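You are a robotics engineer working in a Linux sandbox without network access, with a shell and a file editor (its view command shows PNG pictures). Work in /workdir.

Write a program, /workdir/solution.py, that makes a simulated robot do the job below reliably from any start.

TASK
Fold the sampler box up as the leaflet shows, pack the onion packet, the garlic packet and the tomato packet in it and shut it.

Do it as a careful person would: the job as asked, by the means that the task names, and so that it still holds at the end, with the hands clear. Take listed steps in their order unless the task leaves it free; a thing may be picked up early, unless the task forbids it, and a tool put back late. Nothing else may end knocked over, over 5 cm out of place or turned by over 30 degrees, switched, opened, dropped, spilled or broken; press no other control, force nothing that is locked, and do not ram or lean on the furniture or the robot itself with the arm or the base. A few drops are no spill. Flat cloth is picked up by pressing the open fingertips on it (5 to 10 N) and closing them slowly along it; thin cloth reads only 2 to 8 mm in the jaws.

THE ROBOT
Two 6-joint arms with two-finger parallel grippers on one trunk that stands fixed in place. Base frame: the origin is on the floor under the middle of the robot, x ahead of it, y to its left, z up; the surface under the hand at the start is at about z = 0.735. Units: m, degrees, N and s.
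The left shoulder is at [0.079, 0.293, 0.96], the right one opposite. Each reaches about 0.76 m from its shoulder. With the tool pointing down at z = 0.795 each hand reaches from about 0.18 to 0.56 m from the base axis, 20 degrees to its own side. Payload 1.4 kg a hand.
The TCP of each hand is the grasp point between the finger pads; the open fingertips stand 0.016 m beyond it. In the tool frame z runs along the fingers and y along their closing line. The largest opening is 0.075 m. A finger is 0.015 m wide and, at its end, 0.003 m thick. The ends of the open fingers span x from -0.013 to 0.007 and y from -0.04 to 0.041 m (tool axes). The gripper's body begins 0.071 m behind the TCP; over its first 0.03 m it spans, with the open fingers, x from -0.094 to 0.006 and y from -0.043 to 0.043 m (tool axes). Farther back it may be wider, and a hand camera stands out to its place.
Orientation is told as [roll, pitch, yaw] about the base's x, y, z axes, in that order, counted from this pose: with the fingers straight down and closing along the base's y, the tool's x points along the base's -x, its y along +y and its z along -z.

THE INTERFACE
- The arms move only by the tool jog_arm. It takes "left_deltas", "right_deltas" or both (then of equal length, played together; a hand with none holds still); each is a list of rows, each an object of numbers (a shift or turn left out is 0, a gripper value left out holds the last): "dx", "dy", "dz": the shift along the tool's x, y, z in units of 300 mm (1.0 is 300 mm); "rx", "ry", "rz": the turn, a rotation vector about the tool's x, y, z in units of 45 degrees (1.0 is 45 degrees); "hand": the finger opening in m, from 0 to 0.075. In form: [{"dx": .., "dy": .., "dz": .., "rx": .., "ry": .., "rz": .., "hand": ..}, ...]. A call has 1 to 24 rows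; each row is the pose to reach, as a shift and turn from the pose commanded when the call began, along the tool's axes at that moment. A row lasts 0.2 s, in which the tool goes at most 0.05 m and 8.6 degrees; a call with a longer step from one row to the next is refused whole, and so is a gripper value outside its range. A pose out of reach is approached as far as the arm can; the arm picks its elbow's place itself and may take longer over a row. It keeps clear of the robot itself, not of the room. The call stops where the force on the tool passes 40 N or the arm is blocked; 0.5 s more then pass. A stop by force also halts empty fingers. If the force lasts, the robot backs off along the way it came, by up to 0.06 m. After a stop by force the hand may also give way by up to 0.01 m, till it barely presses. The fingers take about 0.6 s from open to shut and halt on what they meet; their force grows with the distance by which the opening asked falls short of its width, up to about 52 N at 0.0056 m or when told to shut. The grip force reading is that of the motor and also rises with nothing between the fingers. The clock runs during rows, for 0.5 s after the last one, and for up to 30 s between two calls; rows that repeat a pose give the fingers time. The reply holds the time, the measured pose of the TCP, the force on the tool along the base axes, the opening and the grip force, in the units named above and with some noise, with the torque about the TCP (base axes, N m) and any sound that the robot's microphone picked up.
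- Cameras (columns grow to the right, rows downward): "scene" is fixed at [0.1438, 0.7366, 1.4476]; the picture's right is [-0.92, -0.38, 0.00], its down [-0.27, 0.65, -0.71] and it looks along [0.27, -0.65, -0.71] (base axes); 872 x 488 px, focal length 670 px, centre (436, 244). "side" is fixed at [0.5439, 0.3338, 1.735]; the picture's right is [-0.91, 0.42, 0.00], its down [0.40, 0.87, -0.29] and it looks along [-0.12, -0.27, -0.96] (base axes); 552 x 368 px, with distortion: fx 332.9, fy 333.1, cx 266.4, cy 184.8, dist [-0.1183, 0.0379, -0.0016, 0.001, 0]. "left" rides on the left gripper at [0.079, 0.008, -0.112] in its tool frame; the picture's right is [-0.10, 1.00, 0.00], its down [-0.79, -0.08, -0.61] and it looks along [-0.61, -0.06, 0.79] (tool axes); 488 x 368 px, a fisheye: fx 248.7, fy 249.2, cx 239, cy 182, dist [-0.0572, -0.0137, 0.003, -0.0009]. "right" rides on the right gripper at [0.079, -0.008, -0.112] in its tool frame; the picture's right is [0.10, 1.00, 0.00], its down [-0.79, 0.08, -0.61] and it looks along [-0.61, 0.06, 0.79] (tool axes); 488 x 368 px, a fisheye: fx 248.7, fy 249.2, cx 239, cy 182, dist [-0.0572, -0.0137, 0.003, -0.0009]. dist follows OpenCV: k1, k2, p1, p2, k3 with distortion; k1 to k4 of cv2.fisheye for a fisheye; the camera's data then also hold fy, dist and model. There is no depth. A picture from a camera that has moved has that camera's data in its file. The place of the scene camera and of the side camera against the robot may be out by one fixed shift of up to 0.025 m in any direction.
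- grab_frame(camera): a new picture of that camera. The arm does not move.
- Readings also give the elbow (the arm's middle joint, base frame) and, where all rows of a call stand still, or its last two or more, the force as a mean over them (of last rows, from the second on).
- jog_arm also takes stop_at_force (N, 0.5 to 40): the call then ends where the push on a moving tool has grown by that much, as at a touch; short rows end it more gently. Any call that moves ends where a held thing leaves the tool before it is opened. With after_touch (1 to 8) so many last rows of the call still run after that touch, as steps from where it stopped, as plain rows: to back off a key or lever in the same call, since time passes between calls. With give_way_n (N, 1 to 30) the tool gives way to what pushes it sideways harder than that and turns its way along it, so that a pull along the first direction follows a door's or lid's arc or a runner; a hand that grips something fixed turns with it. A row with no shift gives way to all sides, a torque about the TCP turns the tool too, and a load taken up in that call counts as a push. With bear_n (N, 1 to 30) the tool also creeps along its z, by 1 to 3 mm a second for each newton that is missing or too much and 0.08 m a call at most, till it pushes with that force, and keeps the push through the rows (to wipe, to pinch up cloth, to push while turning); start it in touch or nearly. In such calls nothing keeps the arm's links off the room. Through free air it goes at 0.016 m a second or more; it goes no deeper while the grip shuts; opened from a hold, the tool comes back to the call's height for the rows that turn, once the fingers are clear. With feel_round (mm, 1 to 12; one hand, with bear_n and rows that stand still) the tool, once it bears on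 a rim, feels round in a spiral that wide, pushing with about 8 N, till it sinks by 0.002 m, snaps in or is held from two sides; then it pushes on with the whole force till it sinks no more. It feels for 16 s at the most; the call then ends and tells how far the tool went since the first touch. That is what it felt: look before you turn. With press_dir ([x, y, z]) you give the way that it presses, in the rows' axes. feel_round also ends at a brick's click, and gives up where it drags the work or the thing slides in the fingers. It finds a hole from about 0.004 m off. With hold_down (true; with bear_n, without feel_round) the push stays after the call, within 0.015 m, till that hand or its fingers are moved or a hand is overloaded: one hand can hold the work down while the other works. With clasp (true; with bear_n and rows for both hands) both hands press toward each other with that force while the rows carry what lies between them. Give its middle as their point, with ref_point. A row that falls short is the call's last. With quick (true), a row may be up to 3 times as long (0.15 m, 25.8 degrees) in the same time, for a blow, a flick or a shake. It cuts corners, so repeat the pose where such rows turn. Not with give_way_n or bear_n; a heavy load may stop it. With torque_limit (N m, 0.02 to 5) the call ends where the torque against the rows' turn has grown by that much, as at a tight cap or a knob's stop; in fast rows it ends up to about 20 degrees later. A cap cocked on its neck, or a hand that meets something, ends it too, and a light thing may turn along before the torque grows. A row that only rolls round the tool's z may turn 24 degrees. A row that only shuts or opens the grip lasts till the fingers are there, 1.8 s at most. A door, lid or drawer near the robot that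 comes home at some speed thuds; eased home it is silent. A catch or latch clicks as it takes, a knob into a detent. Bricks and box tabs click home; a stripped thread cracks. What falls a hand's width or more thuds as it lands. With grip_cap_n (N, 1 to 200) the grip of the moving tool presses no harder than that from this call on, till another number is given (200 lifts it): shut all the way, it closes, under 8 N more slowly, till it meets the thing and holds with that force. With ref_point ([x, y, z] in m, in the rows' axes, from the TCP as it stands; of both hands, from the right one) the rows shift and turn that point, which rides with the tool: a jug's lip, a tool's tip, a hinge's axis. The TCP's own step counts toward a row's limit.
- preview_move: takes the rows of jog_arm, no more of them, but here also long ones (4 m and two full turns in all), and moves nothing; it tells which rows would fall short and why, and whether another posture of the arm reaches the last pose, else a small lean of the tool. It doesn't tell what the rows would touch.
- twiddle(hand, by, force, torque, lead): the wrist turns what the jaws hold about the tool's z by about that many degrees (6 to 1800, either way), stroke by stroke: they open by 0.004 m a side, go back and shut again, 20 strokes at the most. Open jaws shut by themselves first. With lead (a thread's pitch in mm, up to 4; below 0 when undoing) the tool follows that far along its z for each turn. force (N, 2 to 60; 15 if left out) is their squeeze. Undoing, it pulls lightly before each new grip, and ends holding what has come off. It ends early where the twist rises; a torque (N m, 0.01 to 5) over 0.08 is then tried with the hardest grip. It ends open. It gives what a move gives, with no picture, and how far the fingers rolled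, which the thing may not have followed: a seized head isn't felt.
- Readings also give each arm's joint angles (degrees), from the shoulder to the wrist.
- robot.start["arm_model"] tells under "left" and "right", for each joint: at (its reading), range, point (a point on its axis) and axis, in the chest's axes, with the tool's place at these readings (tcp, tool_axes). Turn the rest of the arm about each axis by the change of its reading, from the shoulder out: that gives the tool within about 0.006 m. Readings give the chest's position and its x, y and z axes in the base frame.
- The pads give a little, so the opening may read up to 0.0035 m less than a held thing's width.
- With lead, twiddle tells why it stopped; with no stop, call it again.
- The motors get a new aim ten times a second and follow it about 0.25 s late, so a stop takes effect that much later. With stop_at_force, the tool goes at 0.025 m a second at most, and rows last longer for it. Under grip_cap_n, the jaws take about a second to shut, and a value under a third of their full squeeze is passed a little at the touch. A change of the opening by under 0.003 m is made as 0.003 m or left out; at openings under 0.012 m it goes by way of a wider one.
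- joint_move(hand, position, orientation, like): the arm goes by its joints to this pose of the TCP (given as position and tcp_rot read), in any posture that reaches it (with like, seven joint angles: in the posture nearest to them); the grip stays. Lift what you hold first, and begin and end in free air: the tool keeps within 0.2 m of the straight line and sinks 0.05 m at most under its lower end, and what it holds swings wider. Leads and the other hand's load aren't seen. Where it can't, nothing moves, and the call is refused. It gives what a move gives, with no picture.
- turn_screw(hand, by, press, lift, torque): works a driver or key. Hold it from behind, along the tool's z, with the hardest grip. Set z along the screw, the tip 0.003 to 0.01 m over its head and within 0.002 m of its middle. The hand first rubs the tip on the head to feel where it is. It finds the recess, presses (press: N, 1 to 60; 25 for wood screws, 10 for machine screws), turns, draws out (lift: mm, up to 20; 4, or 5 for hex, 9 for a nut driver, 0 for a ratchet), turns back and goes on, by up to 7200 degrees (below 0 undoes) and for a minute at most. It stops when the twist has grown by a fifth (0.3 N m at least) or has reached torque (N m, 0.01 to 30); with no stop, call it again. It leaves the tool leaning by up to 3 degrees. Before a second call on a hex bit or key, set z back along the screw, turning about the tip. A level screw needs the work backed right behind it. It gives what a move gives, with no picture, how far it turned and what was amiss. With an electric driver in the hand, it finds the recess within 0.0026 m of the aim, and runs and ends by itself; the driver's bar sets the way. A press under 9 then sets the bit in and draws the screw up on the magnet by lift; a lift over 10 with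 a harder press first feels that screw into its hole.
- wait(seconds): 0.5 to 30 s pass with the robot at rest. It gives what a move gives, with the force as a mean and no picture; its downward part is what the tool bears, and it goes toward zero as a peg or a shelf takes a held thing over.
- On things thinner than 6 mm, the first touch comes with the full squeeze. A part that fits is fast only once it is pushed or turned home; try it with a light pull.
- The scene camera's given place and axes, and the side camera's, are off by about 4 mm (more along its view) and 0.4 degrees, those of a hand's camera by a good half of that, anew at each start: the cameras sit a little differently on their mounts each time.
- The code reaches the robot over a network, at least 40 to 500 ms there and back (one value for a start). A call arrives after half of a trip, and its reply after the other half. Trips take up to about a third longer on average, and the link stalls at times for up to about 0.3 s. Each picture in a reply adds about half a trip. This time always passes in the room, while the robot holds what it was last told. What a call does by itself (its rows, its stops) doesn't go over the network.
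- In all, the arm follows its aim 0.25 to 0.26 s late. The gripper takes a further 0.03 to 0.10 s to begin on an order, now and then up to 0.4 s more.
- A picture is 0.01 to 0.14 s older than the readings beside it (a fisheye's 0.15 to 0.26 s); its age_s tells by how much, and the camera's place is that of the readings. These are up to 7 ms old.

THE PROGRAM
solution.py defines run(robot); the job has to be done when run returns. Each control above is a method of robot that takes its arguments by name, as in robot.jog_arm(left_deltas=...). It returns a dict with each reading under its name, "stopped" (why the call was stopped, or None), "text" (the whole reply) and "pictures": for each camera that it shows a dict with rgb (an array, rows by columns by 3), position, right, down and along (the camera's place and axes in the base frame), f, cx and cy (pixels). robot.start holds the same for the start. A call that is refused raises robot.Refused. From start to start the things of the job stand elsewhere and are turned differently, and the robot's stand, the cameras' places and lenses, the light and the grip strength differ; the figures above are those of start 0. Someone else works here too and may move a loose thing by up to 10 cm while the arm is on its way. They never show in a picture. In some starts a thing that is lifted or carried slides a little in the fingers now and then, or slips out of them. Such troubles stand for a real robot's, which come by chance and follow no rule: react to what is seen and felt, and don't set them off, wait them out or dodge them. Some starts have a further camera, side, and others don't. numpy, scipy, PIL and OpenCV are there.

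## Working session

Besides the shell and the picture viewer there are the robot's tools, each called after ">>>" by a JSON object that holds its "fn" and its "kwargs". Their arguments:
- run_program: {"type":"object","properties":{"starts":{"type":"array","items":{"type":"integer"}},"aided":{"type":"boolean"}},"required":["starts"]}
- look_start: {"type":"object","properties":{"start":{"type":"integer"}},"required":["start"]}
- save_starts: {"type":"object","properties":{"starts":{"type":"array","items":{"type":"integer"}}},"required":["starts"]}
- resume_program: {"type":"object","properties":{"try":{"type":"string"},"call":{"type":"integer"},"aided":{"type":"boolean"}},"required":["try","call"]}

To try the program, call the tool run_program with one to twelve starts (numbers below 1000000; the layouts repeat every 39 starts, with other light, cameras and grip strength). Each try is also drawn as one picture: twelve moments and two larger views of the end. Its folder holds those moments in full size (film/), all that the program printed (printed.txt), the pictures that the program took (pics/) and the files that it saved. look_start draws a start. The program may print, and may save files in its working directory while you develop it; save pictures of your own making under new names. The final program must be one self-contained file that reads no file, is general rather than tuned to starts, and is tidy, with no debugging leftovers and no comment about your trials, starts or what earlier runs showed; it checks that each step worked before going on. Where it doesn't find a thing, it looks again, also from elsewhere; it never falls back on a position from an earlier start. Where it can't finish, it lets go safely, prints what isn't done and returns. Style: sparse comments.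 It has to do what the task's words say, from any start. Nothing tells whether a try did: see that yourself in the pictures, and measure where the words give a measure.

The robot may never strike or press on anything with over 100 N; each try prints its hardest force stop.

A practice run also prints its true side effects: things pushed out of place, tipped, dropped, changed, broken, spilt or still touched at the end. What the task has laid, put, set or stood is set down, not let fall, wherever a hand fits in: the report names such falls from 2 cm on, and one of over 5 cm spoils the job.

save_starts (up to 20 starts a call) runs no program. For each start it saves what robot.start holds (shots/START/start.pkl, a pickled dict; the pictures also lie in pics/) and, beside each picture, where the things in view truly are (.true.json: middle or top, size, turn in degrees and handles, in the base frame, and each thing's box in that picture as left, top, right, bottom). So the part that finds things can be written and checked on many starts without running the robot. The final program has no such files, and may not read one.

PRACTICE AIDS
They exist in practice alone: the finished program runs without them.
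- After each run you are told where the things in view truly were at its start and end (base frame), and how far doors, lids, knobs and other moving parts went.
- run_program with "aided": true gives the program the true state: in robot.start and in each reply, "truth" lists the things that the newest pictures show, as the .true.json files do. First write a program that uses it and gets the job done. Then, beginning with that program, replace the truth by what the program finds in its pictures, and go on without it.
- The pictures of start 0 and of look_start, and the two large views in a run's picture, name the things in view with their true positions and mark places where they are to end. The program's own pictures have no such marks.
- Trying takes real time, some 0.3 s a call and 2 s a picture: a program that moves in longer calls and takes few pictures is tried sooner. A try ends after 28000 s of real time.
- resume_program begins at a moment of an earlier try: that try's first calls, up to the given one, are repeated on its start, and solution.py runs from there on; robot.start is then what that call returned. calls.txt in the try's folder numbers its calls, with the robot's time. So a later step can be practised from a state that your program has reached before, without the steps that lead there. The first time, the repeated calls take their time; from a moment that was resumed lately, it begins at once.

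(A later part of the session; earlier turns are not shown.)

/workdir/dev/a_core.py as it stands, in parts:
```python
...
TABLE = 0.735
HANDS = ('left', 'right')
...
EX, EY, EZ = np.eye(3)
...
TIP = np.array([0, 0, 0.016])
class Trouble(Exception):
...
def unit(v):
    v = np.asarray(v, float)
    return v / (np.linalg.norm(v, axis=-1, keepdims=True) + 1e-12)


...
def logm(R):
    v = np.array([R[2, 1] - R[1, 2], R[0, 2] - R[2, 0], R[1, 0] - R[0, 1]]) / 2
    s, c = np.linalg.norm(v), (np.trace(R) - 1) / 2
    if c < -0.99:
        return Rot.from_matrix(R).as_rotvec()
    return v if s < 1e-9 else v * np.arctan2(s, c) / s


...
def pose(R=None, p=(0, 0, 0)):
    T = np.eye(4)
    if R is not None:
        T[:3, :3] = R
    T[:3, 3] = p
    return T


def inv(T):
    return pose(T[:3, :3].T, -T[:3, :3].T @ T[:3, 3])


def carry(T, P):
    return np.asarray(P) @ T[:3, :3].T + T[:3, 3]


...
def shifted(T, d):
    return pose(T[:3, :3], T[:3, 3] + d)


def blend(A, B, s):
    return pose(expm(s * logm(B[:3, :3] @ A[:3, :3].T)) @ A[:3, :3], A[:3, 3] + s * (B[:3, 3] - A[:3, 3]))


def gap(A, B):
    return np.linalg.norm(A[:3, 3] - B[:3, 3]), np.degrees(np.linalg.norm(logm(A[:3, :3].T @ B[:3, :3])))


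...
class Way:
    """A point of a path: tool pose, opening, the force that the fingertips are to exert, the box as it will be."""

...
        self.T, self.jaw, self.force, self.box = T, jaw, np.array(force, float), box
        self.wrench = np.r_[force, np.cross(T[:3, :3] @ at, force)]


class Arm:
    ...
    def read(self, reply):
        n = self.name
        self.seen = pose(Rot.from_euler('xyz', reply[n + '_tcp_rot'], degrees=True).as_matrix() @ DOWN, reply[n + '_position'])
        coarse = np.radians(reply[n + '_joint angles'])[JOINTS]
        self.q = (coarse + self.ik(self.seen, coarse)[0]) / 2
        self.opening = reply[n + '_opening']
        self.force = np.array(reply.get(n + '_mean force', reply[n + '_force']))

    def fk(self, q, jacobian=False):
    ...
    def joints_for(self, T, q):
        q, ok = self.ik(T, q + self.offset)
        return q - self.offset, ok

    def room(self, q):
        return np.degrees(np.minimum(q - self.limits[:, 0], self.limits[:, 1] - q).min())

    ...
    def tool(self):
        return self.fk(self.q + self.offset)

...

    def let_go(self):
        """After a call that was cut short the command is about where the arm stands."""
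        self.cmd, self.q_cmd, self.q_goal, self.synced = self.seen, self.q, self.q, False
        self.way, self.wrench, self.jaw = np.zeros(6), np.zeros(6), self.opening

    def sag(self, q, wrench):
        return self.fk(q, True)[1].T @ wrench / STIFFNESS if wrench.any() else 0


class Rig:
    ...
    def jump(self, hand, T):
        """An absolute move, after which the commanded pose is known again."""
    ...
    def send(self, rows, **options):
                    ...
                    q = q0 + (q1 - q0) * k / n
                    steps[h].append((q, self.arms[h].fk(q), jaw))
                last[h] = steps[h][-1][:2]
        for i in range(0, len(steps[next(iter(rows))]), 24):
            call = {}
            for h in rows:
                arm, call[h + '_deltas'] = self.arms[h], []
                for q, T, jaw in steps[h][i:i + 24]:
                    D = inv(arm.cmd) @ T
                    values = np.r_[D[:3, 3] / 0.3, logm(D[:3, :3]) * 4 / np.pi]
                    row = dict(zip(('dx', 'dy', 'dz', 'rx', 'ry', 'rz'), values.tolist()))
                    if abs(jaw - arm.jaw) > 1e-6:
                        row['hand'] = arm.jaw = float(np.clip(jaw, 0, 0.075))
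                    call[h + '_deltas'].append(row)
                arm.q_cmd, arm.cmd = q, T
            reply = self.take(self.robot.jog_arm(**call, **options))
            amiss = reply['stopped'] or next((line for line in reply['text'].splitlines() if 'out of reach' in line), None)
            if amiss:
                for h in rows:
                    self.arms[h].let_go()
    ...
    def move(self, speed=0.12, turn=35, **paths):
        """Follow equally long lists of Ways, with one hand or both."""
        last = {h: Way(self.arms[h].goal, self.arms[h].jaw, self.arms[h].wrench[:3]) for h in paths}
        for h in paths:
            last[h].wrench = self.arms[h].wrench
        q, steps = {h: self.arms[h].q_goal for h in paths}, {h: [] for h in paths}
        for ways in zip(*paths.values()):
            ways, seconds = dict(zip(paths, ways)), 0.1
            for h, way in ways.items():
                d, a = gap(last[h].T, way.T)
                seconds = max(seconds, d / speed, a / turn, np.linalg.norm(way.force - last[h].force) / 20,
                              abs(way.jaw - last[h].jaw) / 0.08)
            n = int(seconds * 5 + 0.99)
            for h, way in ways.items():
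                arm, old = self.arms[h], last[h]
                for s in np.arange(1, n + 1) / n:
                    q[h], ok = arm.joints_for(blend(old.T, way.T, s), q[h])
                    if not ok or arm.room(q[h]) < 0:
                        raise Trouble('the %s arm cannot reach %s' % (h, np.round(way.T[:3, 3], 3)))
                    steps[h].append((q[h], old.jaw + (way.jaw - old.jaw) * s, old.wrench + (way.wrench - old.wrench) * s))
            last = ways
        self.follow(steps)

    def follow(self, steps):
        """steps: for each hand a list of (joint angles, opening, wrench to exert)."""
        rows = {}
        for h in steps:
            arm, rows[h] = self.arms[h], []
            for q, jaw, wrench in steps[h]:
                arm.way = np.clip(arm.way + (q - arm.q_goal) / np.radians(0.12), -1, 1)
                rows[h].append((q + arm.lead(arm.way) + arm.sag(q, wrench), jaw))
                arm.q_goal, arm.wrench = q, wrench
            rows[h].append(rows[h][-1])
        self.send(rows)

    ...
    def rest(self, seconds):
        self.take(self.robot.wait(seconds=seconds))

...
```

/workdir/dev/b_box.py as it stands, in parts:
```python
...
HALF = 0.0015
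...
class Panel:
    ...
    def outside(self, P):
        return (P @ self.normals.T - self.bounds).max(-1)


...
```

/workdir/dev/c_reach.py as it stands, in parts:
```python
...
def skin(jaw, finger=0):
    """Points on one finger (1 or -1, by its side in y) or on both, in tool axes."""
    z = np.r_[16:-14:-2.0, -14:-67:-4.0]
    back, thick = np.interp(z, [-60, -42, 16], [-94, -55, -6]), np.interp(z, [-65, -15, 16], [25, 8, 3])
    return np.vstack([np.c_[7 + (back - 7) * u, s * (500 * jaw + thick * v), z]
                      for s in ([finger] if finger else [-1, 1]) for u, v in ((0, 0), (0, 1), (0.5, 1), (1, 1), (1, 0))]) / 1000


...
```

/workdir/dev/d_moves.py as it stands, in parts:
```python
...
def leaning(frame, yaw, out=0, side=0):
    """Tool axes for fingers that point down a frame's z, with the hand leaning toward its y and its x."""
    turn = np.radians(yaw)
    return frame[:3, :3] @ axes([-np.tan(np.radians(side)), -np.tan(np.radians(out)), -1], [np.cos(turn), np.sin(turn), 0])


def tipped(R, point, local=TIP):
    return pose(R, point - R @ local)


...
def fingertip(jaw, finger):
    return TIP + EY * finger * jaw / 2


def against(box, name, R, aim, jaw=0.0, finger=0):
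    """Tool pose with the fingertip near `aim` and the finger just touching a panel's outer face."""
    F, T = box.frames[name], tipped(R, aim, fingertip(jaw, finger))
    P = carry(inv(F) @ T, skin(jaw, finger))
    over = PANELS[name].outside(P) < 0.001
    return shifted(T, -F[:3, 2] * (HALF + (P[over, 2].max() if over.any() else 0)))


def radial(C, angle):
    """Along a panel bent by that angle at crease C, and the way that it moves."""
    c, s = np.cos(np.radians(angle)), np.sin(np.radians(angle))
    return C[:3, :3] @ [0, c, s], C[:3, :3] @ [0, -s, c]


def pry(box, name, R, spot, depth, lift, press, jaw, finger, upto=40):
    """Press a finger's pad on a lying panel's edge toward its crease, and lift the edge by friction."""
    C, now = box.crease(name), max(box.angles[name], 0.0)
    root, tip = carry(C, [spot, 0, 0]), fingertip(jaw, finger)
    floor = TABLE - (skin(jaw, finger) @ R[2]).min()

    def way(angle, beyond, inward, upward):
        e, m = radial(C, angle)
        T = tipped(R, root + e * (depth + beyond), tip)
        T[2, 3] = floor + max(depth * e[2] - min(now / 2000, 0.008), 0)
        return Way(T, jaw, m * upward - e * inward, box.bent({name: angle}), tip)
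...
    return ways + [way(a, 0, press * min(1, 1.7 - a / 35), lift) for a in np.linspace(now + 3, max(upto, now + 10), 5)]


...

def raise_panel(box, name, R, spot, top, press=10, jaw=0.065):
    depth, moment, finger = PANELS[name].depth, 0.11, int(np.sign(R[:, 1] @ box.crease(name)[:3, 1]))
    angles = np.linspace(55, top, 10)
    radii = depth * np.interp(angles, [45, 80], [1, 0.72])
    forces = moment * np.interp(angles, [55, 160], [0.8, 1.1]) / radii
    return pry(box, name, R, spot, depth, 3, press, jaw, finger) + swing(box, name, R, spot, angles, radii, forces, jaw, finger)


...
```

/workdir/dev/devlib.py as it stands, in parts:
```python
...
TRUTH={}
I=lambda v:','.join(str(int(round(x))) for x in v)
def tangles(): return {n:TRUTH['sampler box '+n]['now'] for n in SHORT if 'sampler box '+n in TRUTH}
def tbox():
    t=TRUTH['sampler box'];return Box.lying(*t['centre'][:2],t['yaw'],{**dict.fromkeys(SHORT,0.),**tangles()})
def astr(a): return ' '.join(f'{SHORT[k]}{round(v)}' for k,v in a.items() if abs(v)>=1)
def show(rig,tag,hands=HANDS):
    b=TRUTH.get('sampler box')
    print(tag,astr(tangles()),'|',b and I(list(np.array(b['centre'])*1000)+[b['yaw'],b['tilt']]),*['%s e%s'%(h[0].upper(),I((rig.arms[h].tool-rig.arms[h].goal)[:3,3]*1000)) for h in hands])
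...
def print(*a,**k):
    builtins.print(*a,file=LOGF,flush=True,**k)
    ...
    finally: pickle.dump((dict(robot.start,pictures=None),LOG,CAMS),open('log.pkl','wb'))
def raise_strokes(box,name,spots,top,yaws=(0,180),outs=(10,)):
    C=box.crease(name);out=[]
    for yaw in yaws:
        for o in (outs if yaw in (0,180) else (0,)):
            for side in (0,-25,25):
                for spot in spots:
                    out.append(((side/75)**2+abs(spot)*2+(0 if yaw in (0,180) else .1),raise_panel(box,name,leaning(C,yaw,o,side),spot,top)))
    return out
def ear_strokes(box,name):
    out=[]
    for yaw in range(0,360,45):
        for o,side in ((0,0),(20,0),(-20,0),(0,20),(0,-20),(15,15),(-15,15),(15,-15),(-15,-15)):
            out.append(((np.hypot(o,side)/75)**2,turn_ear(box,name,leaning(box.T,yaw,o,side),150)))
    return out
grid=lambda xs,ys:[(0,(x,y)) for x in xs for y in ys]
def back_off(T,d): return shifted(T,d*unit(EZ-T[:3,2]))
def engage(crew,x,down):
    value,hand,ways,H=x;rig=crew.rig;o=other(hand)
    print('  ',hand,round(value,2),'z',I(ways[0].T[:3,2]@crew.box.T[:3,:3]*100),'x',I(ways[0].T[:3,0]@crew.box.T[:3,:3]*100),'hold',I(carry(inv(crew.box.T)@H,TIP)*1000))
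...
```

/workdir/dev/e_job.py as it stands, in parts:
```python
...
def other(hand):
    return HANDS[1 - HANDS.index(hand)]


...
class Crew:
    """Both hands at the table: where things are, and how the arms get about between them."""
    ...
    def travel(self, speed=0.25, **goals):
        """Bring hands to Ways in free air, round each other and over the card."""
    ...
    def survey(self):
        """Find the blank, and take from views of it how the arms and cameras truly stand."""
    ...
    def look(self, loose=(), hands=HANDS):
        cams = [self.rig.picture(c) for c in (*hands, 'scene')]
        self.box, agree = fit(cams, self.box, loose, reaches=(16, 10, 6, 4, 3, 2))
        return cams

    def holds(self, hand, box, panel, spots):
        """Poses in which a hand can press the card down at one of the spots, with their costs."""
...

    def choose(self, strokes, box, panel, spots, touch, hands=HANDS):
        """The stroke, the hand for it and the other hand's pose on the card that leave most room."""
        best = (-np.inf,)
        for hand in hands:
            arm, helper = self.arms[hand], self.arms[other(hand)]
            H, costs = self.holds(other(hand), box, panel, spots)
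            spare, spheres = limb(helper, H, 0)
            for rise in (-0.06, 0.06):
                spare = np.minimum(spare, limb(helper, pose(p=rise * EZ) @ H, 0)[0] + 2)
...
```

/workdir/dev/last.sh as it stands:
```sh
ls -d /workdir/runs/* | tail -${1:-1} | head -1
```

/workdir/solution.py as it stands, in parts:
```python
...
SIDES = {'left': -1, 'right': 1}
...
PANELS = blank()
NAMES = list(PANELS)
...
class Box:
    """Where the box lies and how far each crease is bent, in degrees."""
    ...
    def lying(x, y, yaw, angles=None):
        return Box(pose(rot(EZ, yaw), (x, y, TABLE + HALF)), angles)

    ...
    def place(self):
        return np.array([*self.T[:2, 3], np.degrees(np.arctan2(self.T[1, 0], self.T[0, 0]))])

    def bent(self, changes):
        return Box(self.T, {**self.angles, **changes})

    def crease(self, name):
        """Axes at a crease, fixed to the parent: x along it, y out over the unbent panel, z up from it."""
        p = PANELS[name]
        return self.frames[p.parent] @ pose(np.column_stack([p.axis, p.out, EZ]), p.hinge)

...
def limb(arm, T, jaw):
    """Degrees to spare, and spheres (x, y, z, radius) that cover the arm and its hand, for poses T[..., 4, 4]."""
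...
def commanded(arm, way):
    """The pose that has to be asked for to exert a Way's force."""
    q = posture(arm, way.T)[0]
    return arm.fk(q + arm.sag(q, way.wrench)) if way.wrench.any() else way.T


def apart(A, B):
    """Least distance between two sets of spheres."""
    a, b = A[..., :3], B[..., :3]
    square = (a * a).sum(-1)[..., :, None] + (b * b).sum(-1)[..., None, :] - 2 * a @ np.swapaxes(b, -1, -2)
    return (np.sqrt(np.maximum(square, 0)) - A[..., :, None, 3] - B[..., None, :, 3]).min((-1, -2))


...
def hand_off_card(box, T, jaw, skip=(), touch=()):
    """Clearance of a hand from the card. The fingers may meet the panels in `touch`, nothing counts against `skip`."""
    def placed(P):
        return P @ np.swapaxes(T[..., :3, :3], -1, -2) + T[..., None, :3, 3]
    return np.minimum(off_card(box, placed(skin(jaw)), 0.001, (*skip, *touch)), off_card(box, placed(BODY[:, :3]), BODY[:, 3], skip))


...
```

```bash
cd /workdir/dev; python3 - <<'E'
s=open('a_core.py').read()
s=s.replace('''    """A point of a path: tool pose, opening, the force that the fingertips are to exert, the box as it will be."""

    def __init__(self, T, jaw=0.0, force=(0, 0, 0), box=None, at=TIP):
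        self.T, self.jaw, self.force, self.box = T, jaw, np.array(force, float), box
        self.wrench = np.r_[force, np.cross(T[:3, :3] @ at, force)]
''','''    """A point of a path: tool pose, opening, the force to exert at the tool's point `at`, the box as it will be."""

    def __init__(self, T, jaw=0.0, force=(0, 0, 0), box=None, at=TIP, speed=None):
        self.T, self.jaw, self.force, self.box, self.at, self.speed = T, jaw, np.array(force, float), box, at, speed
        self.wrench = np.r_[force, np.cross(T[:3, :3] @ at, force)]

    def but(self, **changes):
        return Way(**{**{k: v for k, v in vars(self).items() if k != 'wrench'}, **changes})

    def free(self, shift=(0, 0, 0)):
        return Way(shifted(self.T, shift), self.jaw, box=self.box)

    def back(self, distance):
        return self.free(distance * unit(EZ - self.T[:3, 2]))
''')
s=s.replace('''                seconds = max(seconds, d / speed, a / turn, np.linalg.norm(way.force - last[h].force) / 20,
                              abs(way.jaw - last[h].jaw) / 0.08)''','''                d += np.linalg.norm(way.force - last[h].force) / 500
                seconds = max(seconds, d / (way.speed or speed), a / turn, abs(way.jaw - last[h].jaw) / 0.08)''')
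s=s.replace('''                    D = inv(arm.cmd) @ T
                    values = np.r_[D[:3, 3] / 0.3, logm(D[:3, :3]) * 4 / np.pi]
                    row = dict(zip(('dx', 'dy', 'dz', 'rx', 'ry', 'rz'), values.tolist()))
''','''                    row = arm.row(T)
''')
s=s.replace('''    def let_go(self):''','''    def row(self, T):
        D = inv(self.cmd) @ T
        return dict(zip(('dx', 'dy', 'dz', 'rx', 'ry', 'rz'), np.r_[D[:3, 3] / 0.3, logm(D[:3, :3]) * 4 / np.pi].tolist()))

    def let_go(self):''')
s=s.replace('''    def follow(self''','''    def allowed(self, **paths):
        """Whether the robot would go through these Ways without falling short."""
        call = {}
        for h, ways in paths.items():
            arm, q, call[h + '_deltas'] = self.arms[h], self.arms[h].q_goal, []
            for way in ways[:24]:
                q, _ = arm.joints_for(way.T, q)
                call[h + '_deltas'].append(arm.row(arm.fk(q + arm.sag(q, 1.15 * way.wrench))))
        return 'would fall short' not in self.robot.preview_move(**call)['text']

    def follow(self''')
open('a_core.py','w').write(s)

s=open('d_moves.py').read()
s=s.replace('''    ways = [way(now, 0.010, 0, -3), way(now, 0, 1, -3.5), way(now, 0, press, -3.5)]
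''','''    down = way(now, 0.008, 0, -2.5).but(speed=0.015)
    ways = [down.free(0.006 * EZ), down, way(now, 0, 2, -3).but(speed=0.025), way(now, 0, press, -3)]
''')
s=s.replace("press=10, jaw=0.065","press=11, jaw=0.075").replace("depth, 3, press, jaw","depth, 4, press, jaw")
open('d_moves.py','w').write(s)

s=open('e_job.py').read()
a=s.index("    def choose(")
s=s[:a]+'''    def choose(self, strokes, panel, spots, down, touch, banned=(), hands=HANDS):
        """The stroke, the hand for it and the other hand's hold on the card that leave most room."""
        best, states = (-np.inf,), [w.box for w in strokes[0][1][::4] + strokes[0][1][-1:]]
        for hand in hands:
            arm, helper = self.arms[hand], self.arms[other(hand)]
            H, costs = self.holds(other(hand), states[0], panel, spots)
            spare = np.minimum(limb(helper, H, 0)[0], limb(helper, pose(p=0.07 * EZ) @ H, 0)[0] + 3)
            H, worth = H[spare > 4], (-costs - np.maximum(1 - spare / 20, 0) ** 2)[spare > 4]
            for box in states:
                clear = hand_off_card(box, H, 0, touch=[panel])
                worth = np.where(clear < 0.006, -np.inf, worth - np.maximum(1 - clear / 0.025, 0) ** 2 / 3)
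            keep = [i for i in np.argsort(-worth)[:160] if np.isfinite(worth[i]) and all(gap(H[i], T)[0] > 0.003 for T in banned)]
            if not keep:
                continue
            H, worth = H[keep], worth[keep]
            spare, pressed = limb(helper, np.array([commanded(helper, Way(T, 0, -1.15 * down * EZ)) for T in H]), 0)
            worth, spheres = np.where(spare > 3, worth, -np.inf), limb(helper, H, 0)[1]
            ranked = []
            for cost, ways in strokes:
                spare = limb(arm, np.array([w.T for w in ways] + [ways[0].back(0.07).T]), ways[0].jaw)[0].min()
                if spare > 4 and all(gap(ways[0].T, T)[0] > 0.003 for T in banned):
                    ranked.append((-cost - max(1 - spare / 25, 0) ** 2, ways))
            for value, ways in sorted(ranked, key=lambda r: -r[0]):
                if value + worth.max() < best[0]:
                    break
                clear = min(hand_off_card(w.box, w.T, w.jaw, touch=touch) for w in ways[::2])
                if clear < 0.002:
                    continue
                between = 1
                for w in ways[::3] + ways[-1:]:
                    spare, worker = limb(arm, commanded(arm, w), w.jaw)
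                    between = np.minimum(between, apart(worker, pressed)) if spare > 3 else 0 * worth
                    between = np.minimum(between, apart(limb(arm, w.T, w.jaw)[1], spheres))
                total = np.where(between > 0.015, worth - np.maximum(1 - between / 0.05, 0) ** 2, -np.inf)
                total += value - max(1 - clear / 0.012, 0) ** 2
                if total.max() > best[0]:
                    best = (total.max(), hand, ways, Way(H[total.argmax()], 0, -down * EZ))
        return best

    def engage(self, strokes, panel, spots, down, touch, hands=HANDS):
        """Pin the card with one hand and bring the other to the start of a stroke. `strokes` makes them for a box."""
        banned = []
        for _ in range(6):
            planned = self.box
            choice = self.choose(strokes(planned), panel, spots, down, touch, banned, hands)
            if len(choice) == 1:
                break
            _, hand, ways, hold = choice
            self.travel(**{hand: ways[0].back(0.07), other(hand): hold.back(0.07)})
            self.look(hands=[hand])
            d, a = gap(planned.T, self.box.T)
            if d + a / 300 > 0.02:
                continue
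            D = self.box.T @ inv(planned.T)
            ways, hold = [w.but(T=D @ w.T, box=Box(self.box.T, w.box.angles)) for w in ways], hold.but(T=D @ hold.T)
            if not self.rig.allowed(**{hand: ways, other(hand): [hold] * len(ways)}):
                banned += [ways[0].T if len(banned) % 2 else hold.T]
                continue
            self.hand, self.hold = hand, hold
            self.rig.move(0.1, **{hand: [ways[0].back(0.02)], other(hand): [hold.back(0.007)]})
            self.rig.move(0.08, **{other(hand): [hold.but(force=-3 * EZ, speed=0.015), hold]})
            return ways
        raise Trouble('no way to set both hands to the %s' % touch[0])

    def push(self, ways, speed=0.06):
        """Follow Ways with the working hand while the other holds; gives how far its point is off the last."""
        self.rig.move(speed, **{self.hand: ways, other(self.hand): [self.hold] * len(ways)})
        return carry(self.arms[self.hand].tool, ways[-1].at) - carry(ways[-1].T, ways[-1].at)

    def leave(self, ways):
        self.push(ways, 0.1)
        self.rig.move(0.12, **{self.hand: [ways[-1].back(0.03), ways[-1].back(0.07)],
                               other(self.hand): [self.hold.free(), self.hold.back(0.07)]})

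    def recover(self):
        """Lift both hands off whatever they touch, and make sure of their commanded poses."""
        for h, arm in self.arms.items():
            for rise in (0.03, 0.05):
                try:
                    if arm.tool[2, 3] < TABLE + 0.13:
                        self.rig.move(0.08, **{h: [Way(arm.tool, arm.jaw).back(rise)]})
                except Trouble:
                    pass
        for h, arm in self.arms.items():
            if not arm.synced:
                self.rig.jump(h, shifted(arm.tool, 0.01 * EZ))
'''
open('e_job.py','w').write(s)

s=open('devlib.py').read()
s=s[:s.index("def back_off")]+'''_engage=Crew.engage
def engage(crew,*a,**k):
    ways=_engage(crew,*a,**k);Rb=crew.box.T[:3,:3]
    print('>',a[4][0],crew.hand,'z',I(ways[0].T[:3,2]@Rb*100),'x',I(ways[0].T[:3,0]@Rb*100),'hold',I(carry(inv(crew.box.T)@crew.hold.T,TIP)*1000),'err',I((crew.box.place-tbox().place)*[1e3,1e3,1]) if TRUTH else '','t',crew.rig.reply['t'])
    return ways
Crew.engage=engage
def resume(robot):
    crew=Crew(robot);d=pickle.load(open('/workdir/dev/state.pkl','rb')) if 0 else STATE
    for h,arm in crew.arms.items(): arm.offset,arm.seat=np.array(d[h][0]),np.array(d[h][1]);crew.rig.jump(h,shifted(arm.tool,.01*EZ))
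    crew.rig.places={k:np.array(v) for k,v in d['places'].items()};crew.box=Box.lying(*d['place'],d['angles'])
    return crew
def mark(crew,tag):
    d={h:(a.offset.tolist(),a.seat.tolist()) for h,a in crew.arms.items()};d.update(places={k:v.tolist() for k,v in crew.rig.places.items()},place=crew.box.place.tolist(),angles={k:float(v) for k,v in crew.box.angles.items()})
    open('state_%s.py'%tag,'w').write('STATE=%r\\n'%d);print('mark',tag,'t',crew.rig.reply['t'])
'''
s=s.replace("outs=(10,)","outs=(5,)")
open('devlib.py','w').write(s)
E
cat > mk.sh <<'E'
#!/bin/bash
cd /workdir/dev; cat [a-g]_*.py devlib.py "$@" > ../solution.py; python3 -m py_compile ../solution.py && rm -rf ../__pycache__
E
cat > x3.py <<'E'
def lift(crew,n,panel,spots,top,along):
    rig=crew.rig
    ways=crew.engage(lambda b:raise_strokes(b.bent({n:0}),n,along,top),panel,spots,22,[n]);C=crew.box.crease(n)
    for k in range(5):
        e0=crew.push(ways[:4])@C[:3,:3];e=crew.push(ways[4:9])@C[:3,:3];print('  pass',I(e0*1e3),I(e*1e3),round(tangles().get(n,-1)))
        if e[1]>-.012 and k: break
        crew.push([ways[8].free(),ways[8].free(C[:3,1]*.03),ways[0].free(C[:3,1]*.005)],.1)
    else: crew.leave([ways[0]]);return
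    e=crew.push(ways[9:14]);print('  mid',I(e@C[:3,:3]*1e3),round(tangles().get(n,-1)))
    e=crew.push(ways[14:]);w=ways[-1];m=unit(w.force)
    for k in range(3):
        print('  top',I(e@C[:3,:3]*1e3),'along %.1f F %.1f'%(e@m*1e3,np.linalg.norm(w.force)),astr(tangles()))
        w=w.but(force=w.force-m*(e@m)*150);crew.push([w]);rig.rest(1.5);e=carry(rig.arms[crew.hand].tool,w.at)-carry(w.T,w.at)
    crew.leave([w.free() for w in ways[:8:-3]]+[ways[10].free(C[:3,1]*.015)]);show(rig,'  left',[]);crew.box=crew.box.bent(tangles())
def ear(crew,n):
    rig=crew.rig
    ways=crew.engage(lambda b:ear_strokes(b,n),'floor',grid((-60,0,60),(-40,40)),8,[n])
    e=crew.push(ways[:8]);print('  mid',I(e*1e3),astr(tangles()));e=crew.push(ways[8:]);print('  top',I(e*1e3),astr(tangles()));rig.rest(5)
    crew.leave([w.free() for w in ways[:4:-2]]);show(rig,'  left',[]);crew.box=crew.box.bent(tangles())
def main(robot):
    crew=Crew(robot);rig=crew.rig
    crew.survey();print('survey',(crew.box.place-tbox().place)*[1e3,1e3,1])
    for side,s in SIDES.items(): lift(crew,side+' side','floor',grid((-s*60,-s*20),(-35,0,35)),136,(0,-.035,.035))
    mark(crew,'sides')
    for n in NAMES:
        if 'ear' in n and crew.box.angles[PANELS[n].parent]>60: ear(crew,n)
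    crew.look();mark(crew,'ears')
E
./mk.sh x3.py
```

```text
(no output)
```

>>> {"fn": "run_program", "kwargs": {"starts": [4], "aided": true}}

```text
start 4: the program ran to its end; ended at 207 s after 102 calls; force stops 0; side effects: none; picture: runs/018_start4/film.png
truly, at the start (base frame, m): sampler box middle [0.376, 0.166, 0.736], turned -103.0 degrees; onion packet middle [0.359, -0.12, 0.751], turned -35.0 degrees; sampler box inside top [0.378, 0.166, 0.738], turned -103.0 degrees; garlic packet middle [0.433, -0.167, 0.751], turned -32.0 degrees; tomato packet middle [0.508, -0.213, 0.751], turned -29.0 degrees; sampler box right front ear middle [0.257, 0.07, 0.736], turned to -0.0 degrees (shut 90.0, open 0.0); sampler box right side middle [0.349, 0.049, 0.736], turned to 0.0 degrees (shut 90.0, open 0.0); sampler box front wall middle [0.286, 0.187, 0.736], turned to -0.0 degrees (shut 90.0, open 0.0); packet tray middle [0.433, -0.167, 0.74], turned -122.0 degrees; sampler box wall top middle [0.259, 0.193, 0.736], turned to -0.0 degrees (shut 90.0, open 0.0); sampler box inner wall middle [0.234, 0.199, 0.736], turned to -0.0 degrees (shut 90.0, open 0.0); sampler box right back ear middle [0.439, 0.029, 0.736], turned to 0.0 degrees (shut 90.0, open 0.0); sampler box back wall middle [0.467, 0.146, 0.736], turned to -0.0 degrees (shut 90.0, open 0.0); sampler box left front ear middle [0.31, 0.304, 0.736], turned to -0.0 degrees (shut 90.0, open 0.0); sampler box left side middle [0.403, 0.284, 0.736], turned to 0.0 degrees (shut 90.0, open 0.0); sampler box left back ear middle [0.493, 0.263, 0.736], turned to 0.0 degrees (shut 90.0, open 0.0)
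truly, at the end (base frame, m): sampler box middle [0.39, 0.167, 0.736], turned -110.0 degrees; onion packet middle [0.359, -0.12, 0.751], turned -35.0 degrees; sampler box inside top [0.392, 0.166, 0.738], turned -110.0 degrees; garlic packet middle [0.433, -0.167, 0.751], turned -32.0 degrees; tomato packet middle [0.508, -0.213, 0.751], turned -29.0 degrees; sampler box left back ear middle [0.479, 0.215, 0.765], turned to 86.9 degrees (shut 90.0, open 0.0); sampler box right side middle [0.349, 0.054, 0.737], turned to 0.1 degrees (shut 90.0, open 0.0); sampler box right front ear middle [0.26, 0.086, 0.737], turned to 0.0 degrees (shut 90.0, open 0.0); sampler box front wall middle [0.303, 0.198, 0.737], turned to 0.0 degrees (shut 90.0, open 0.0); sampler box left side middle [0.425, 0.262, 0.76], turned to 77.6 degrees (shut 90.0, open 0.0); sampler box back wall middle [0.477, 0.135, 0.737], turned to 0.0 degrees (shut 90.0, open 0.0); sampler box wall top middle [0.278, 0.207, 0.737], turned to 1.3 degrees (shut 90.0, open 0.0); sampler box left lid wing middle [0.6, 0.207, 0.737], turned to 0.0 degrees (shut 90.0, open 0.0); sampler box inner wall middle [0.253, 0.216, 0.738], turned to 1.0 degrees (shut 90.0, open 0.0); sampler box right back ear middle [0.436, 0.022, 0.737], turned to 1.1 degrees (shut 90.0, open 0.0); sampler box lid middle [0.56, 0.105, 0.737], turned to -0.0 degrees (shut 90.0, open 0.0)
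truly, parts that move: sampler box right front ear turns from 90 (shut) to 0 (open) degrees: -0 at the start, -0 to -0 on the way, 0 at the end; sampler box right side turns from 90 (shut) to 0 (open) degrees: 0 at the start, 0 to 12.4 on the way, 0.1 at the end; sampler box front wall turns from 90 (shut) to 0 (open) degrees: -0 at the start, -3.3 to 0.3 on the way, 0 at the end; sampler box wall top turns from 90 (shut) to 0 (open) degrees: -0 at the start, -0 to 2.4 on the way, 1.3 at the end; sampler box inner wall turns from 90 (shut) to 0 (open) degrees: -0 at the start, -0 to 1 on the way, 1 at the end; sampler box right back ear turns from 90 (shut) to 0 (open) degrees: 0 at the start, 0 to 1.2 on the way, 1.1 at the end; sampler box back wall turns from 90 (shut) to 0 (open) degrees: -0 at the start, -0 to 0.9 on the way, 0 at the end; sampler box left front ear turns from 90 (shut) to 0 (open) degrees: -0 at the start, -0 to 31.4 on the way, 14.6 at the end
```

```bash
cd /workdir; cat $(dev/last.sh)/log.txt | cut -c1-200
```

```text
survey [ 5.1 -0.7  0.2]
> left side left z 9,0,-100 x 0,-100,0 hold 60,-35,3 err 4,-1,0 t 56.9
  pass -2,-5,-1 -3,-41,-5 5
  pass -1,-9,-1 -1,-6,-7 37
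  mid 0,7,3 73
  top -1,3,3 along -4.7 F 3.4 LS116
  top -1,-3,-1 along 2.2 F 4.1 LS129
  top -1,-3,-1 along 3.2 F 3.7 LS131
  left LS77 | 379,162,736,-105,0
> right side right z -8,42,-90 x 4,91,42 hold -60,35,3 err 4,0,0 t 104.2
  pass 5,-4,3 7,-2,-15 12
  pass 6,-13,3 4,-44,9 0
  pass 6,-15,4 4,-19,-7 0
  pass 6,-17,3 7,-59,21 0
  pass 6,-19,3 7,-60,21 0
mark sides t 143.7
> left front ear left z 25,25,-94 x 6,-97,-24 hold 60,40,4 err 5,0,0 t 164.1
  mid -7,14,-3 LS96 LF30 F-2 T1
  top -22,20,-2 LS98 RB1 LF31 F-3 T2 I1
  left LS78 RB1 LF15 T1 I1 | 392,164,736,-112,0
> left back ear left z 25,25,-94 x 6,-97,-24 hold 60,-40,4 err 5,-1,0 t 192.3
  mid 1,5,-6 LS91 LB72 RB1 LF15 T1 I1
  top 6,1,1 LS88 LB149 RB1 LF15 T1 I1
  left LS78 LB87 RB1 LF15 T1 I1 | 390,167,736,-110,0
mark ears t 206.5
```

```bash
cd /workdir/dev; python3 - <<'E'
s=open('d_moves.py').read()
a=s.index("def against(");b=s.index("def radial(")
s=s[:a]+'''def against(box, name, R, aim, jaw=0.0, finger=0):
    """Tool pose with the fingertip near `aim` and the finger just touching a panel's outer face; the point of touch."""
    F, T, S = box.frames[name], tipped(R, aim, fingertip(jaw, finger)), skin(jaw, finger)
    P = carry(inv(F) @ T, S)
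    depth = np.where(PANELS[name].outside(P) < 0.001, P[:, 2], -1)
    if depth.max() == -1:
        return shifted(T, -F[:3, 2] * HALF), fingertip(jaw, finger)
    return shifted(T, -F[:3, 2] * (HALF + depth.max())), S[depth > depth.max() - 0.001].mean(0)


'''+s[b:]
a=s.index("def pry(")
s=s[:a]+'''def pry(box, name, R, spot, depth, strength, jaw, finger):
    """Press a finger's pad on a lying panel's edge toward its crease, and lift the edge by friction."""
    C = box.crease(name)
    root, tip = carry(C, [spot, 0, 0]), fingertip(jaw, finger)
    floor = TABLE - (skin(jaw, finger) @ R[2]).min()

    def way(angle, beyond, inward, upward, speed=None):
        e, _ = radial(C, angle)
        T = tipped(R, root + e * (depth + beyond), tip)
        T[2, 3] = floor + depth * e[2]
        return Way(T, jaw, upward * EZ - inward * C[:3, 1], box.bent({name: angle}), tip, speed)
    down = way(0, 0.008, 0, -2.5, 0.015)
    ways = [down.free(0.006 * EZ), down, way(0, 0, 2, -3, 0.025), way(0, 0, 11 * strength, -3)]
    return ways + [way(a, 0, h * strength, v * strength) for a, h, v in ((3, 11, 5), (12, 11, 4), (21, 10, 2.5), (30, 8, 1.5), (40, 6, 1))]


def swing(box, name, R, spot, angles, radii, forces, jaw=0.0, finger=0):
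    """Push a panel round its crease."""
    C, ways = box.crease(name), []
    for angle, radius, force in zip(angles, radii, forces):
        e, m = radial(C, angle)
        bent = box.bent({name: angle})
        T, at = against(bent, name, R, carry(C, [spot, 0, 0]) + e * radius, jaw, finger)
        ways.append(Way(T, jaw, m * force, bent, at))
    return ways


def raise_panel(box, name, R, spot, top, jaw=0.075):
    depth, finger = PANELS[name].depth, int(np.sign(R[:, 1] @ box.crease(name)[:3, 1]))
    angles = np.linspace(55, top, 10)
    radii = depth * np.interp(angles, [45, 80], [1, 0.72])
    forces = np.interp(angles, [55, 160], [0.11, 0.14]) / radii
    return pry(box, name, R, spot, depth, 1, jaw, finger) + swing(box, name, R, spot, angles, radii, forces, jaw, finger)


def turn_ear(box, name, first, last, top):
    """The finger starts low and leaning back, lest it push the side over and dig the ear into the card."""
    side, ways = PANELS[name].parent, []
    for angle in np.linspace(-18, top, 13):
        bent = box.bent({name: angle, side: box.angles[side] + np.interp(angle, [-10, 10, 60, 130], [0, 8, 4, -3])})
        C = bent.crease(name)
        e, m = radial(C, angle)
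        aim = C[:3, 3] + e * np.interp(angle, [40, 110], [PANELS[name].depth - 0.011, 0.038])
        aim += C[:3, 0] * (TABLE + np.interp(angle, [40, 110], [0.012, 0.019]) - aim[2]) / C[2, 0]
        R = blend(pose(first), pose(last), np.clip((angle - 40) / 80, 0, 1))[:3, :3]
        T, at = against(bent, name, R, aim)
        ways.append(Way(T, 0, m * np.interp(angle, [-5, 10, 150], [0, 1.2, 1.0]), bent if angle > 0 else box, at))
    return ways
'''
open('d_moves.py','w').write(s)
s=open('e_job.py').read()
s=s.replace('''        self.rig.move(speed, **{self.hand: ways, other(self.hand): [self.hold] * len(ways)})
''','''        holds = [self.hold.but(force=self.hold.force - w.force * [0.4, 0.4, 0]) for w in ways]
        self.rig.move(speed, **{self.hand: ways, other(self.hand): holds})
''')
s=s.replace("other(hand): [hold] * len(ways)}):","other(hand): [hold.but(force=hold.force - w.force * [0.4, 0.4, 0]) for w in ways]}):")
open('e_job.py','w').write(s)
s=open('devlib.py').read()
a=s.index("def ear_strokes");b=s.index("grid=lambda")
s=s[:a]+'''def ear_strokes(box,name):
    out=[];s=SIDES[name.split()[0]];f=-1 if 'front' in name else 1
    for yaw in range(0,360,45):
        for o in (0,-20,20):
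            for lean in (15,28):
                w=turn_ear(box,name,leaning(box.T,yaw,o,s*lean),leaning(box.T,yaw,o,0),152)
                h=max(carry(x.T,x.at)[2] for x in w[2:5])-TABLE
                if h<.022: out.append(((np.hypot(o,lean)/100)**2+h*10,w))
    return out
'''+s[b:]
open('devlib.py','w').write(s)
s=open('x3.py').read()
s=s.replace("(-40,40)),8,[n]","(-40,0,40)),16,[n]").replace(",136,(0",",143,(0").replace("for k in range(3):\n        print('  top'","for k in range(2):\n        print('  top'").replace("rig.rest(1.5)","rig.rest(2)")
open('x3.py','w').write(s)
E
./mk.sh x3.py; cat > t3.py <<'E'
from off import *
src=open('devlib.py').read();exec(src[src.index('def raise_strokes'):src.index('_engage=')])
b=Box.lying(.37,.16,-103).bent({'left side':78,'right side':78})
t=time.time();st=ear_strokes(b,'left front ear');print(time.time()-t,len(st),[round(c,2) for c,w in st])
E
python3 t3.py
```

```text
0.2487931251525879 16 [np.float64(0.24), np.float64(0.22), np.float64(0.28), np.float64(0.2), np.float64(0.23), np.float64(0.23), np.float64(0.28), np.float64(0.29), np.float64(0.23), np.float64(0.25), np.float64(0.28), np.float64(0.25), np.float64(0.3), np.float64(0.24), np.float64(0.22), np.float64(0.26)]
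```

>>> {"fn": "run_program", "kwargs": {"starts": [4], "aided": true}}

```text
start 4: the program ran to its end; ended at 200 s after 94 calls; force stops 0; side effects: none; picture: runs/019_start4/film.png
truly, at the start (base frame, m): sampler box middle [0.376, 0.166, 0.736], turned -103.0 degrees; onion packet middle [0.359, -0.12, 0.751], turned -35.0 degrees; sampler box inside top [0.378, 0.166, 0.738], turned -103.0 degrees; garlic packet middle [0.433, -0.167, 0.751], turned -32.0 degrees; tomato packet middle [0.508, -0.213, 0.751], turned -29.0 degrees; sampler box right front ear middle [0.257, 0.07, 0.736], turned to -0.0 degrees (shut 90.0, open 0.0); sampler box right side middle [0.349, 0.049, 0.736], turned to 0.0 degrees (shut 90.0, open 0.0); sampler box front wall middle [0.286, 0.187, 0.736], turned to -0.0 degrees (shut 90.0, open 0.0); packet tray middle [0.433, -0.167, 0.74], turned -122.0 degrees; sampler box wall top middle [0.259, 0.193, 0.736], turned to -0.0 degrees (shut 90.0, open 0.0); sampler box inner wall middle [0.234, 0.199, 0.736], turned to -0.0 degrees (shut 90.0, open 0.0); sampler box right back ear middle [0.439, 0.029, 0.736], turned to 0.0 degrees (shut 90.0, open 0.0); sampler box back wall middle [0.467, 0.146, 0.736], turned to -0.0 degrees (shut 90.0, open 0.0); sampler box left front ear middle [0.31, 0.304, 0.736], turned to -0.0 degrees (shut 90.0, open 0.0); sampler box left side middle [0.403, 0.284, 0.736], turned to 0.0 degrees (shut 90.0, open 0.0); sampler box left back ear middle [0.493, 0.263, 0.736], turned to 0.0 degrees (shut 90.0, open 0.0)
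truly, at the end (base frame, m): sampler box middle [0.374, 0.171, 0.736], turned -102.0 degrees; onion packet middle [0.359, -0.12, 0.751], turned -35.0 degrees; sampler box inside top [0.375, 0.171, 0.738], turned -102.0 degrees; garlic packet middle [0.433, -0.167, 0.751], turned -32.0 degrees; tomato packet middle [0.508, -0.213, 0.751], turned -29.0 degrees; sampler box left back ear middle [0.46, 0.23, 0.764], turned to 75.7 degrees (shut 90.0, open 0.0); sampler box right side middle [0.348, 0.054, 0.737], turned to 0.1 degrees (shut 90.0, open 0.0); sampler box right front ear middle [0.255, 0.074, 0.737], turned to 0.0 degrees (shut 90.0, open 0.0); sampler box back wall middle [0.464, 0.151, 0.737], turned to 0.0 degrees (shut 90.0, open 0.0); sampler box front wall middle [0.283, 0.191, 0.737], turned to 0.0 degrees (shut 90.0, open 0.0); sampler box left side middle [0.395, 0.27, 0.76], turned to 79.4 degrees (shut 90.0, open 0.0); sampler box left lid wing middle [0.576, 0.239, 0.737], turned to 0.0 degrees (shut 90.0, open 0.0); sampler box wall top middle [0.257, 0.197, 0.737], turned to -0.0 degrees (shut 90.0, open 0.0); sampler box lid middle [0.55, 0.133, 0.737], turned to -0.0 degrees (shut 90.0, open 0.0); sampler box inner wall middle [0.231, 0.202, 0.737], turned to -0.0 degrees (shut 90.0, open 0.0); sampler box left front ear middle [0.322, 0.256, 0.765], turned to 84.8 degrees (shut 90.0, open 0.0)
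truly, parts that move: sampler box right front ear turns from 90 (shut) to 0 (open) degrees: -0 at the start, -0 to -0 on the way, 0 at the end; sampler box right side turns from 90 (shut) to 0 (open) degrees: 0 at the start, 0 to 0.1 on the way, 0.1 at the end; sampler box front wall turns from 90 (shut) to 0 (open) degrees: -0 at the start, -0 to -0 on the way, 0 at the end; sampler box wall top turns from 90 (shut) to 0 (open) degrees: -0 at the start, -0 to -0 on the way, -0 at the end; sampler box inner wall turns from 90 (shut) to 0 (open) degrees: -0 at the start, -0 to -0 on the way, -0 at the end; sampler box right back ear turns from 90 (shut) to 0 (open) degrees: 0 at the start, 0 to 0.1 on the way, 0.1 at the end; sampler box back wall turns from 90 (shut) to 0 (open) degrees: -0 at the start, -0 to 0.3 on the way, 0 at the end; sampler box left front ear turns from 90 (shut) to 0 (open) degrees: -0 at the start, -5.1 to 145.2 on the way, 84.8 at the end
```

```bash
cd /workdir; cat $(dev/last.sh)/log.txt | cut -c1-200
```

```text
survey [ 5.3 -0.4  0.2]
> left side left z 9,0,-100 x 0,-100,0 hold 60,-35,3 err 4,-1,0 t 57.1
  pass -1,-5,-2 -4,-35,-2 6
  pass 0,-5,-2 0,-5,-3 44
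  mid 0,2,1 86
  top 0,-1,2 along -1.2 F 4.0 LS135 LB-1 LF-1
  top 0,-1,2 along -0.6 F 4.2 LS136 LB-4 LF-4
  left LS80 | 377,166,736,-103,0
> right side right z -8,42,-90 x 4,91,42 hold -60,35,3 err 4,0,-1 t 101.8
  pass 4,-3,3 -1,-45,20 0
  pass 2,-4,3 0,-46,21 0
  pass 2,-4,3 -2,-48,25 0
  pass 2,-5,3 -2,-48,23 0
  pass 4,-5,3 -1,-49,23 0
mark sides t 141.5
> left front ear left z 24,33,-91 x 97,-8,23 hold 60,0,4 err 5,0,0 t 156.5
  mid 6,-1,4 LS76 LF88
  top -2,2,-2 LS72 LF145
  left LS71 LF85 | 376,168,736,-104,0
> left back ear left z 47,0,-88 x 88,0,47 hold 60,-40,4 err 5,-1,0 t 184.0
  mid -3,0,-3 LS88 LB82 LF85
  top 13,0,0 LS82 LB129 LF85
  left LS79 LB76 LF85 | 374,171,736,-102,0
mark ears t 199.5
```

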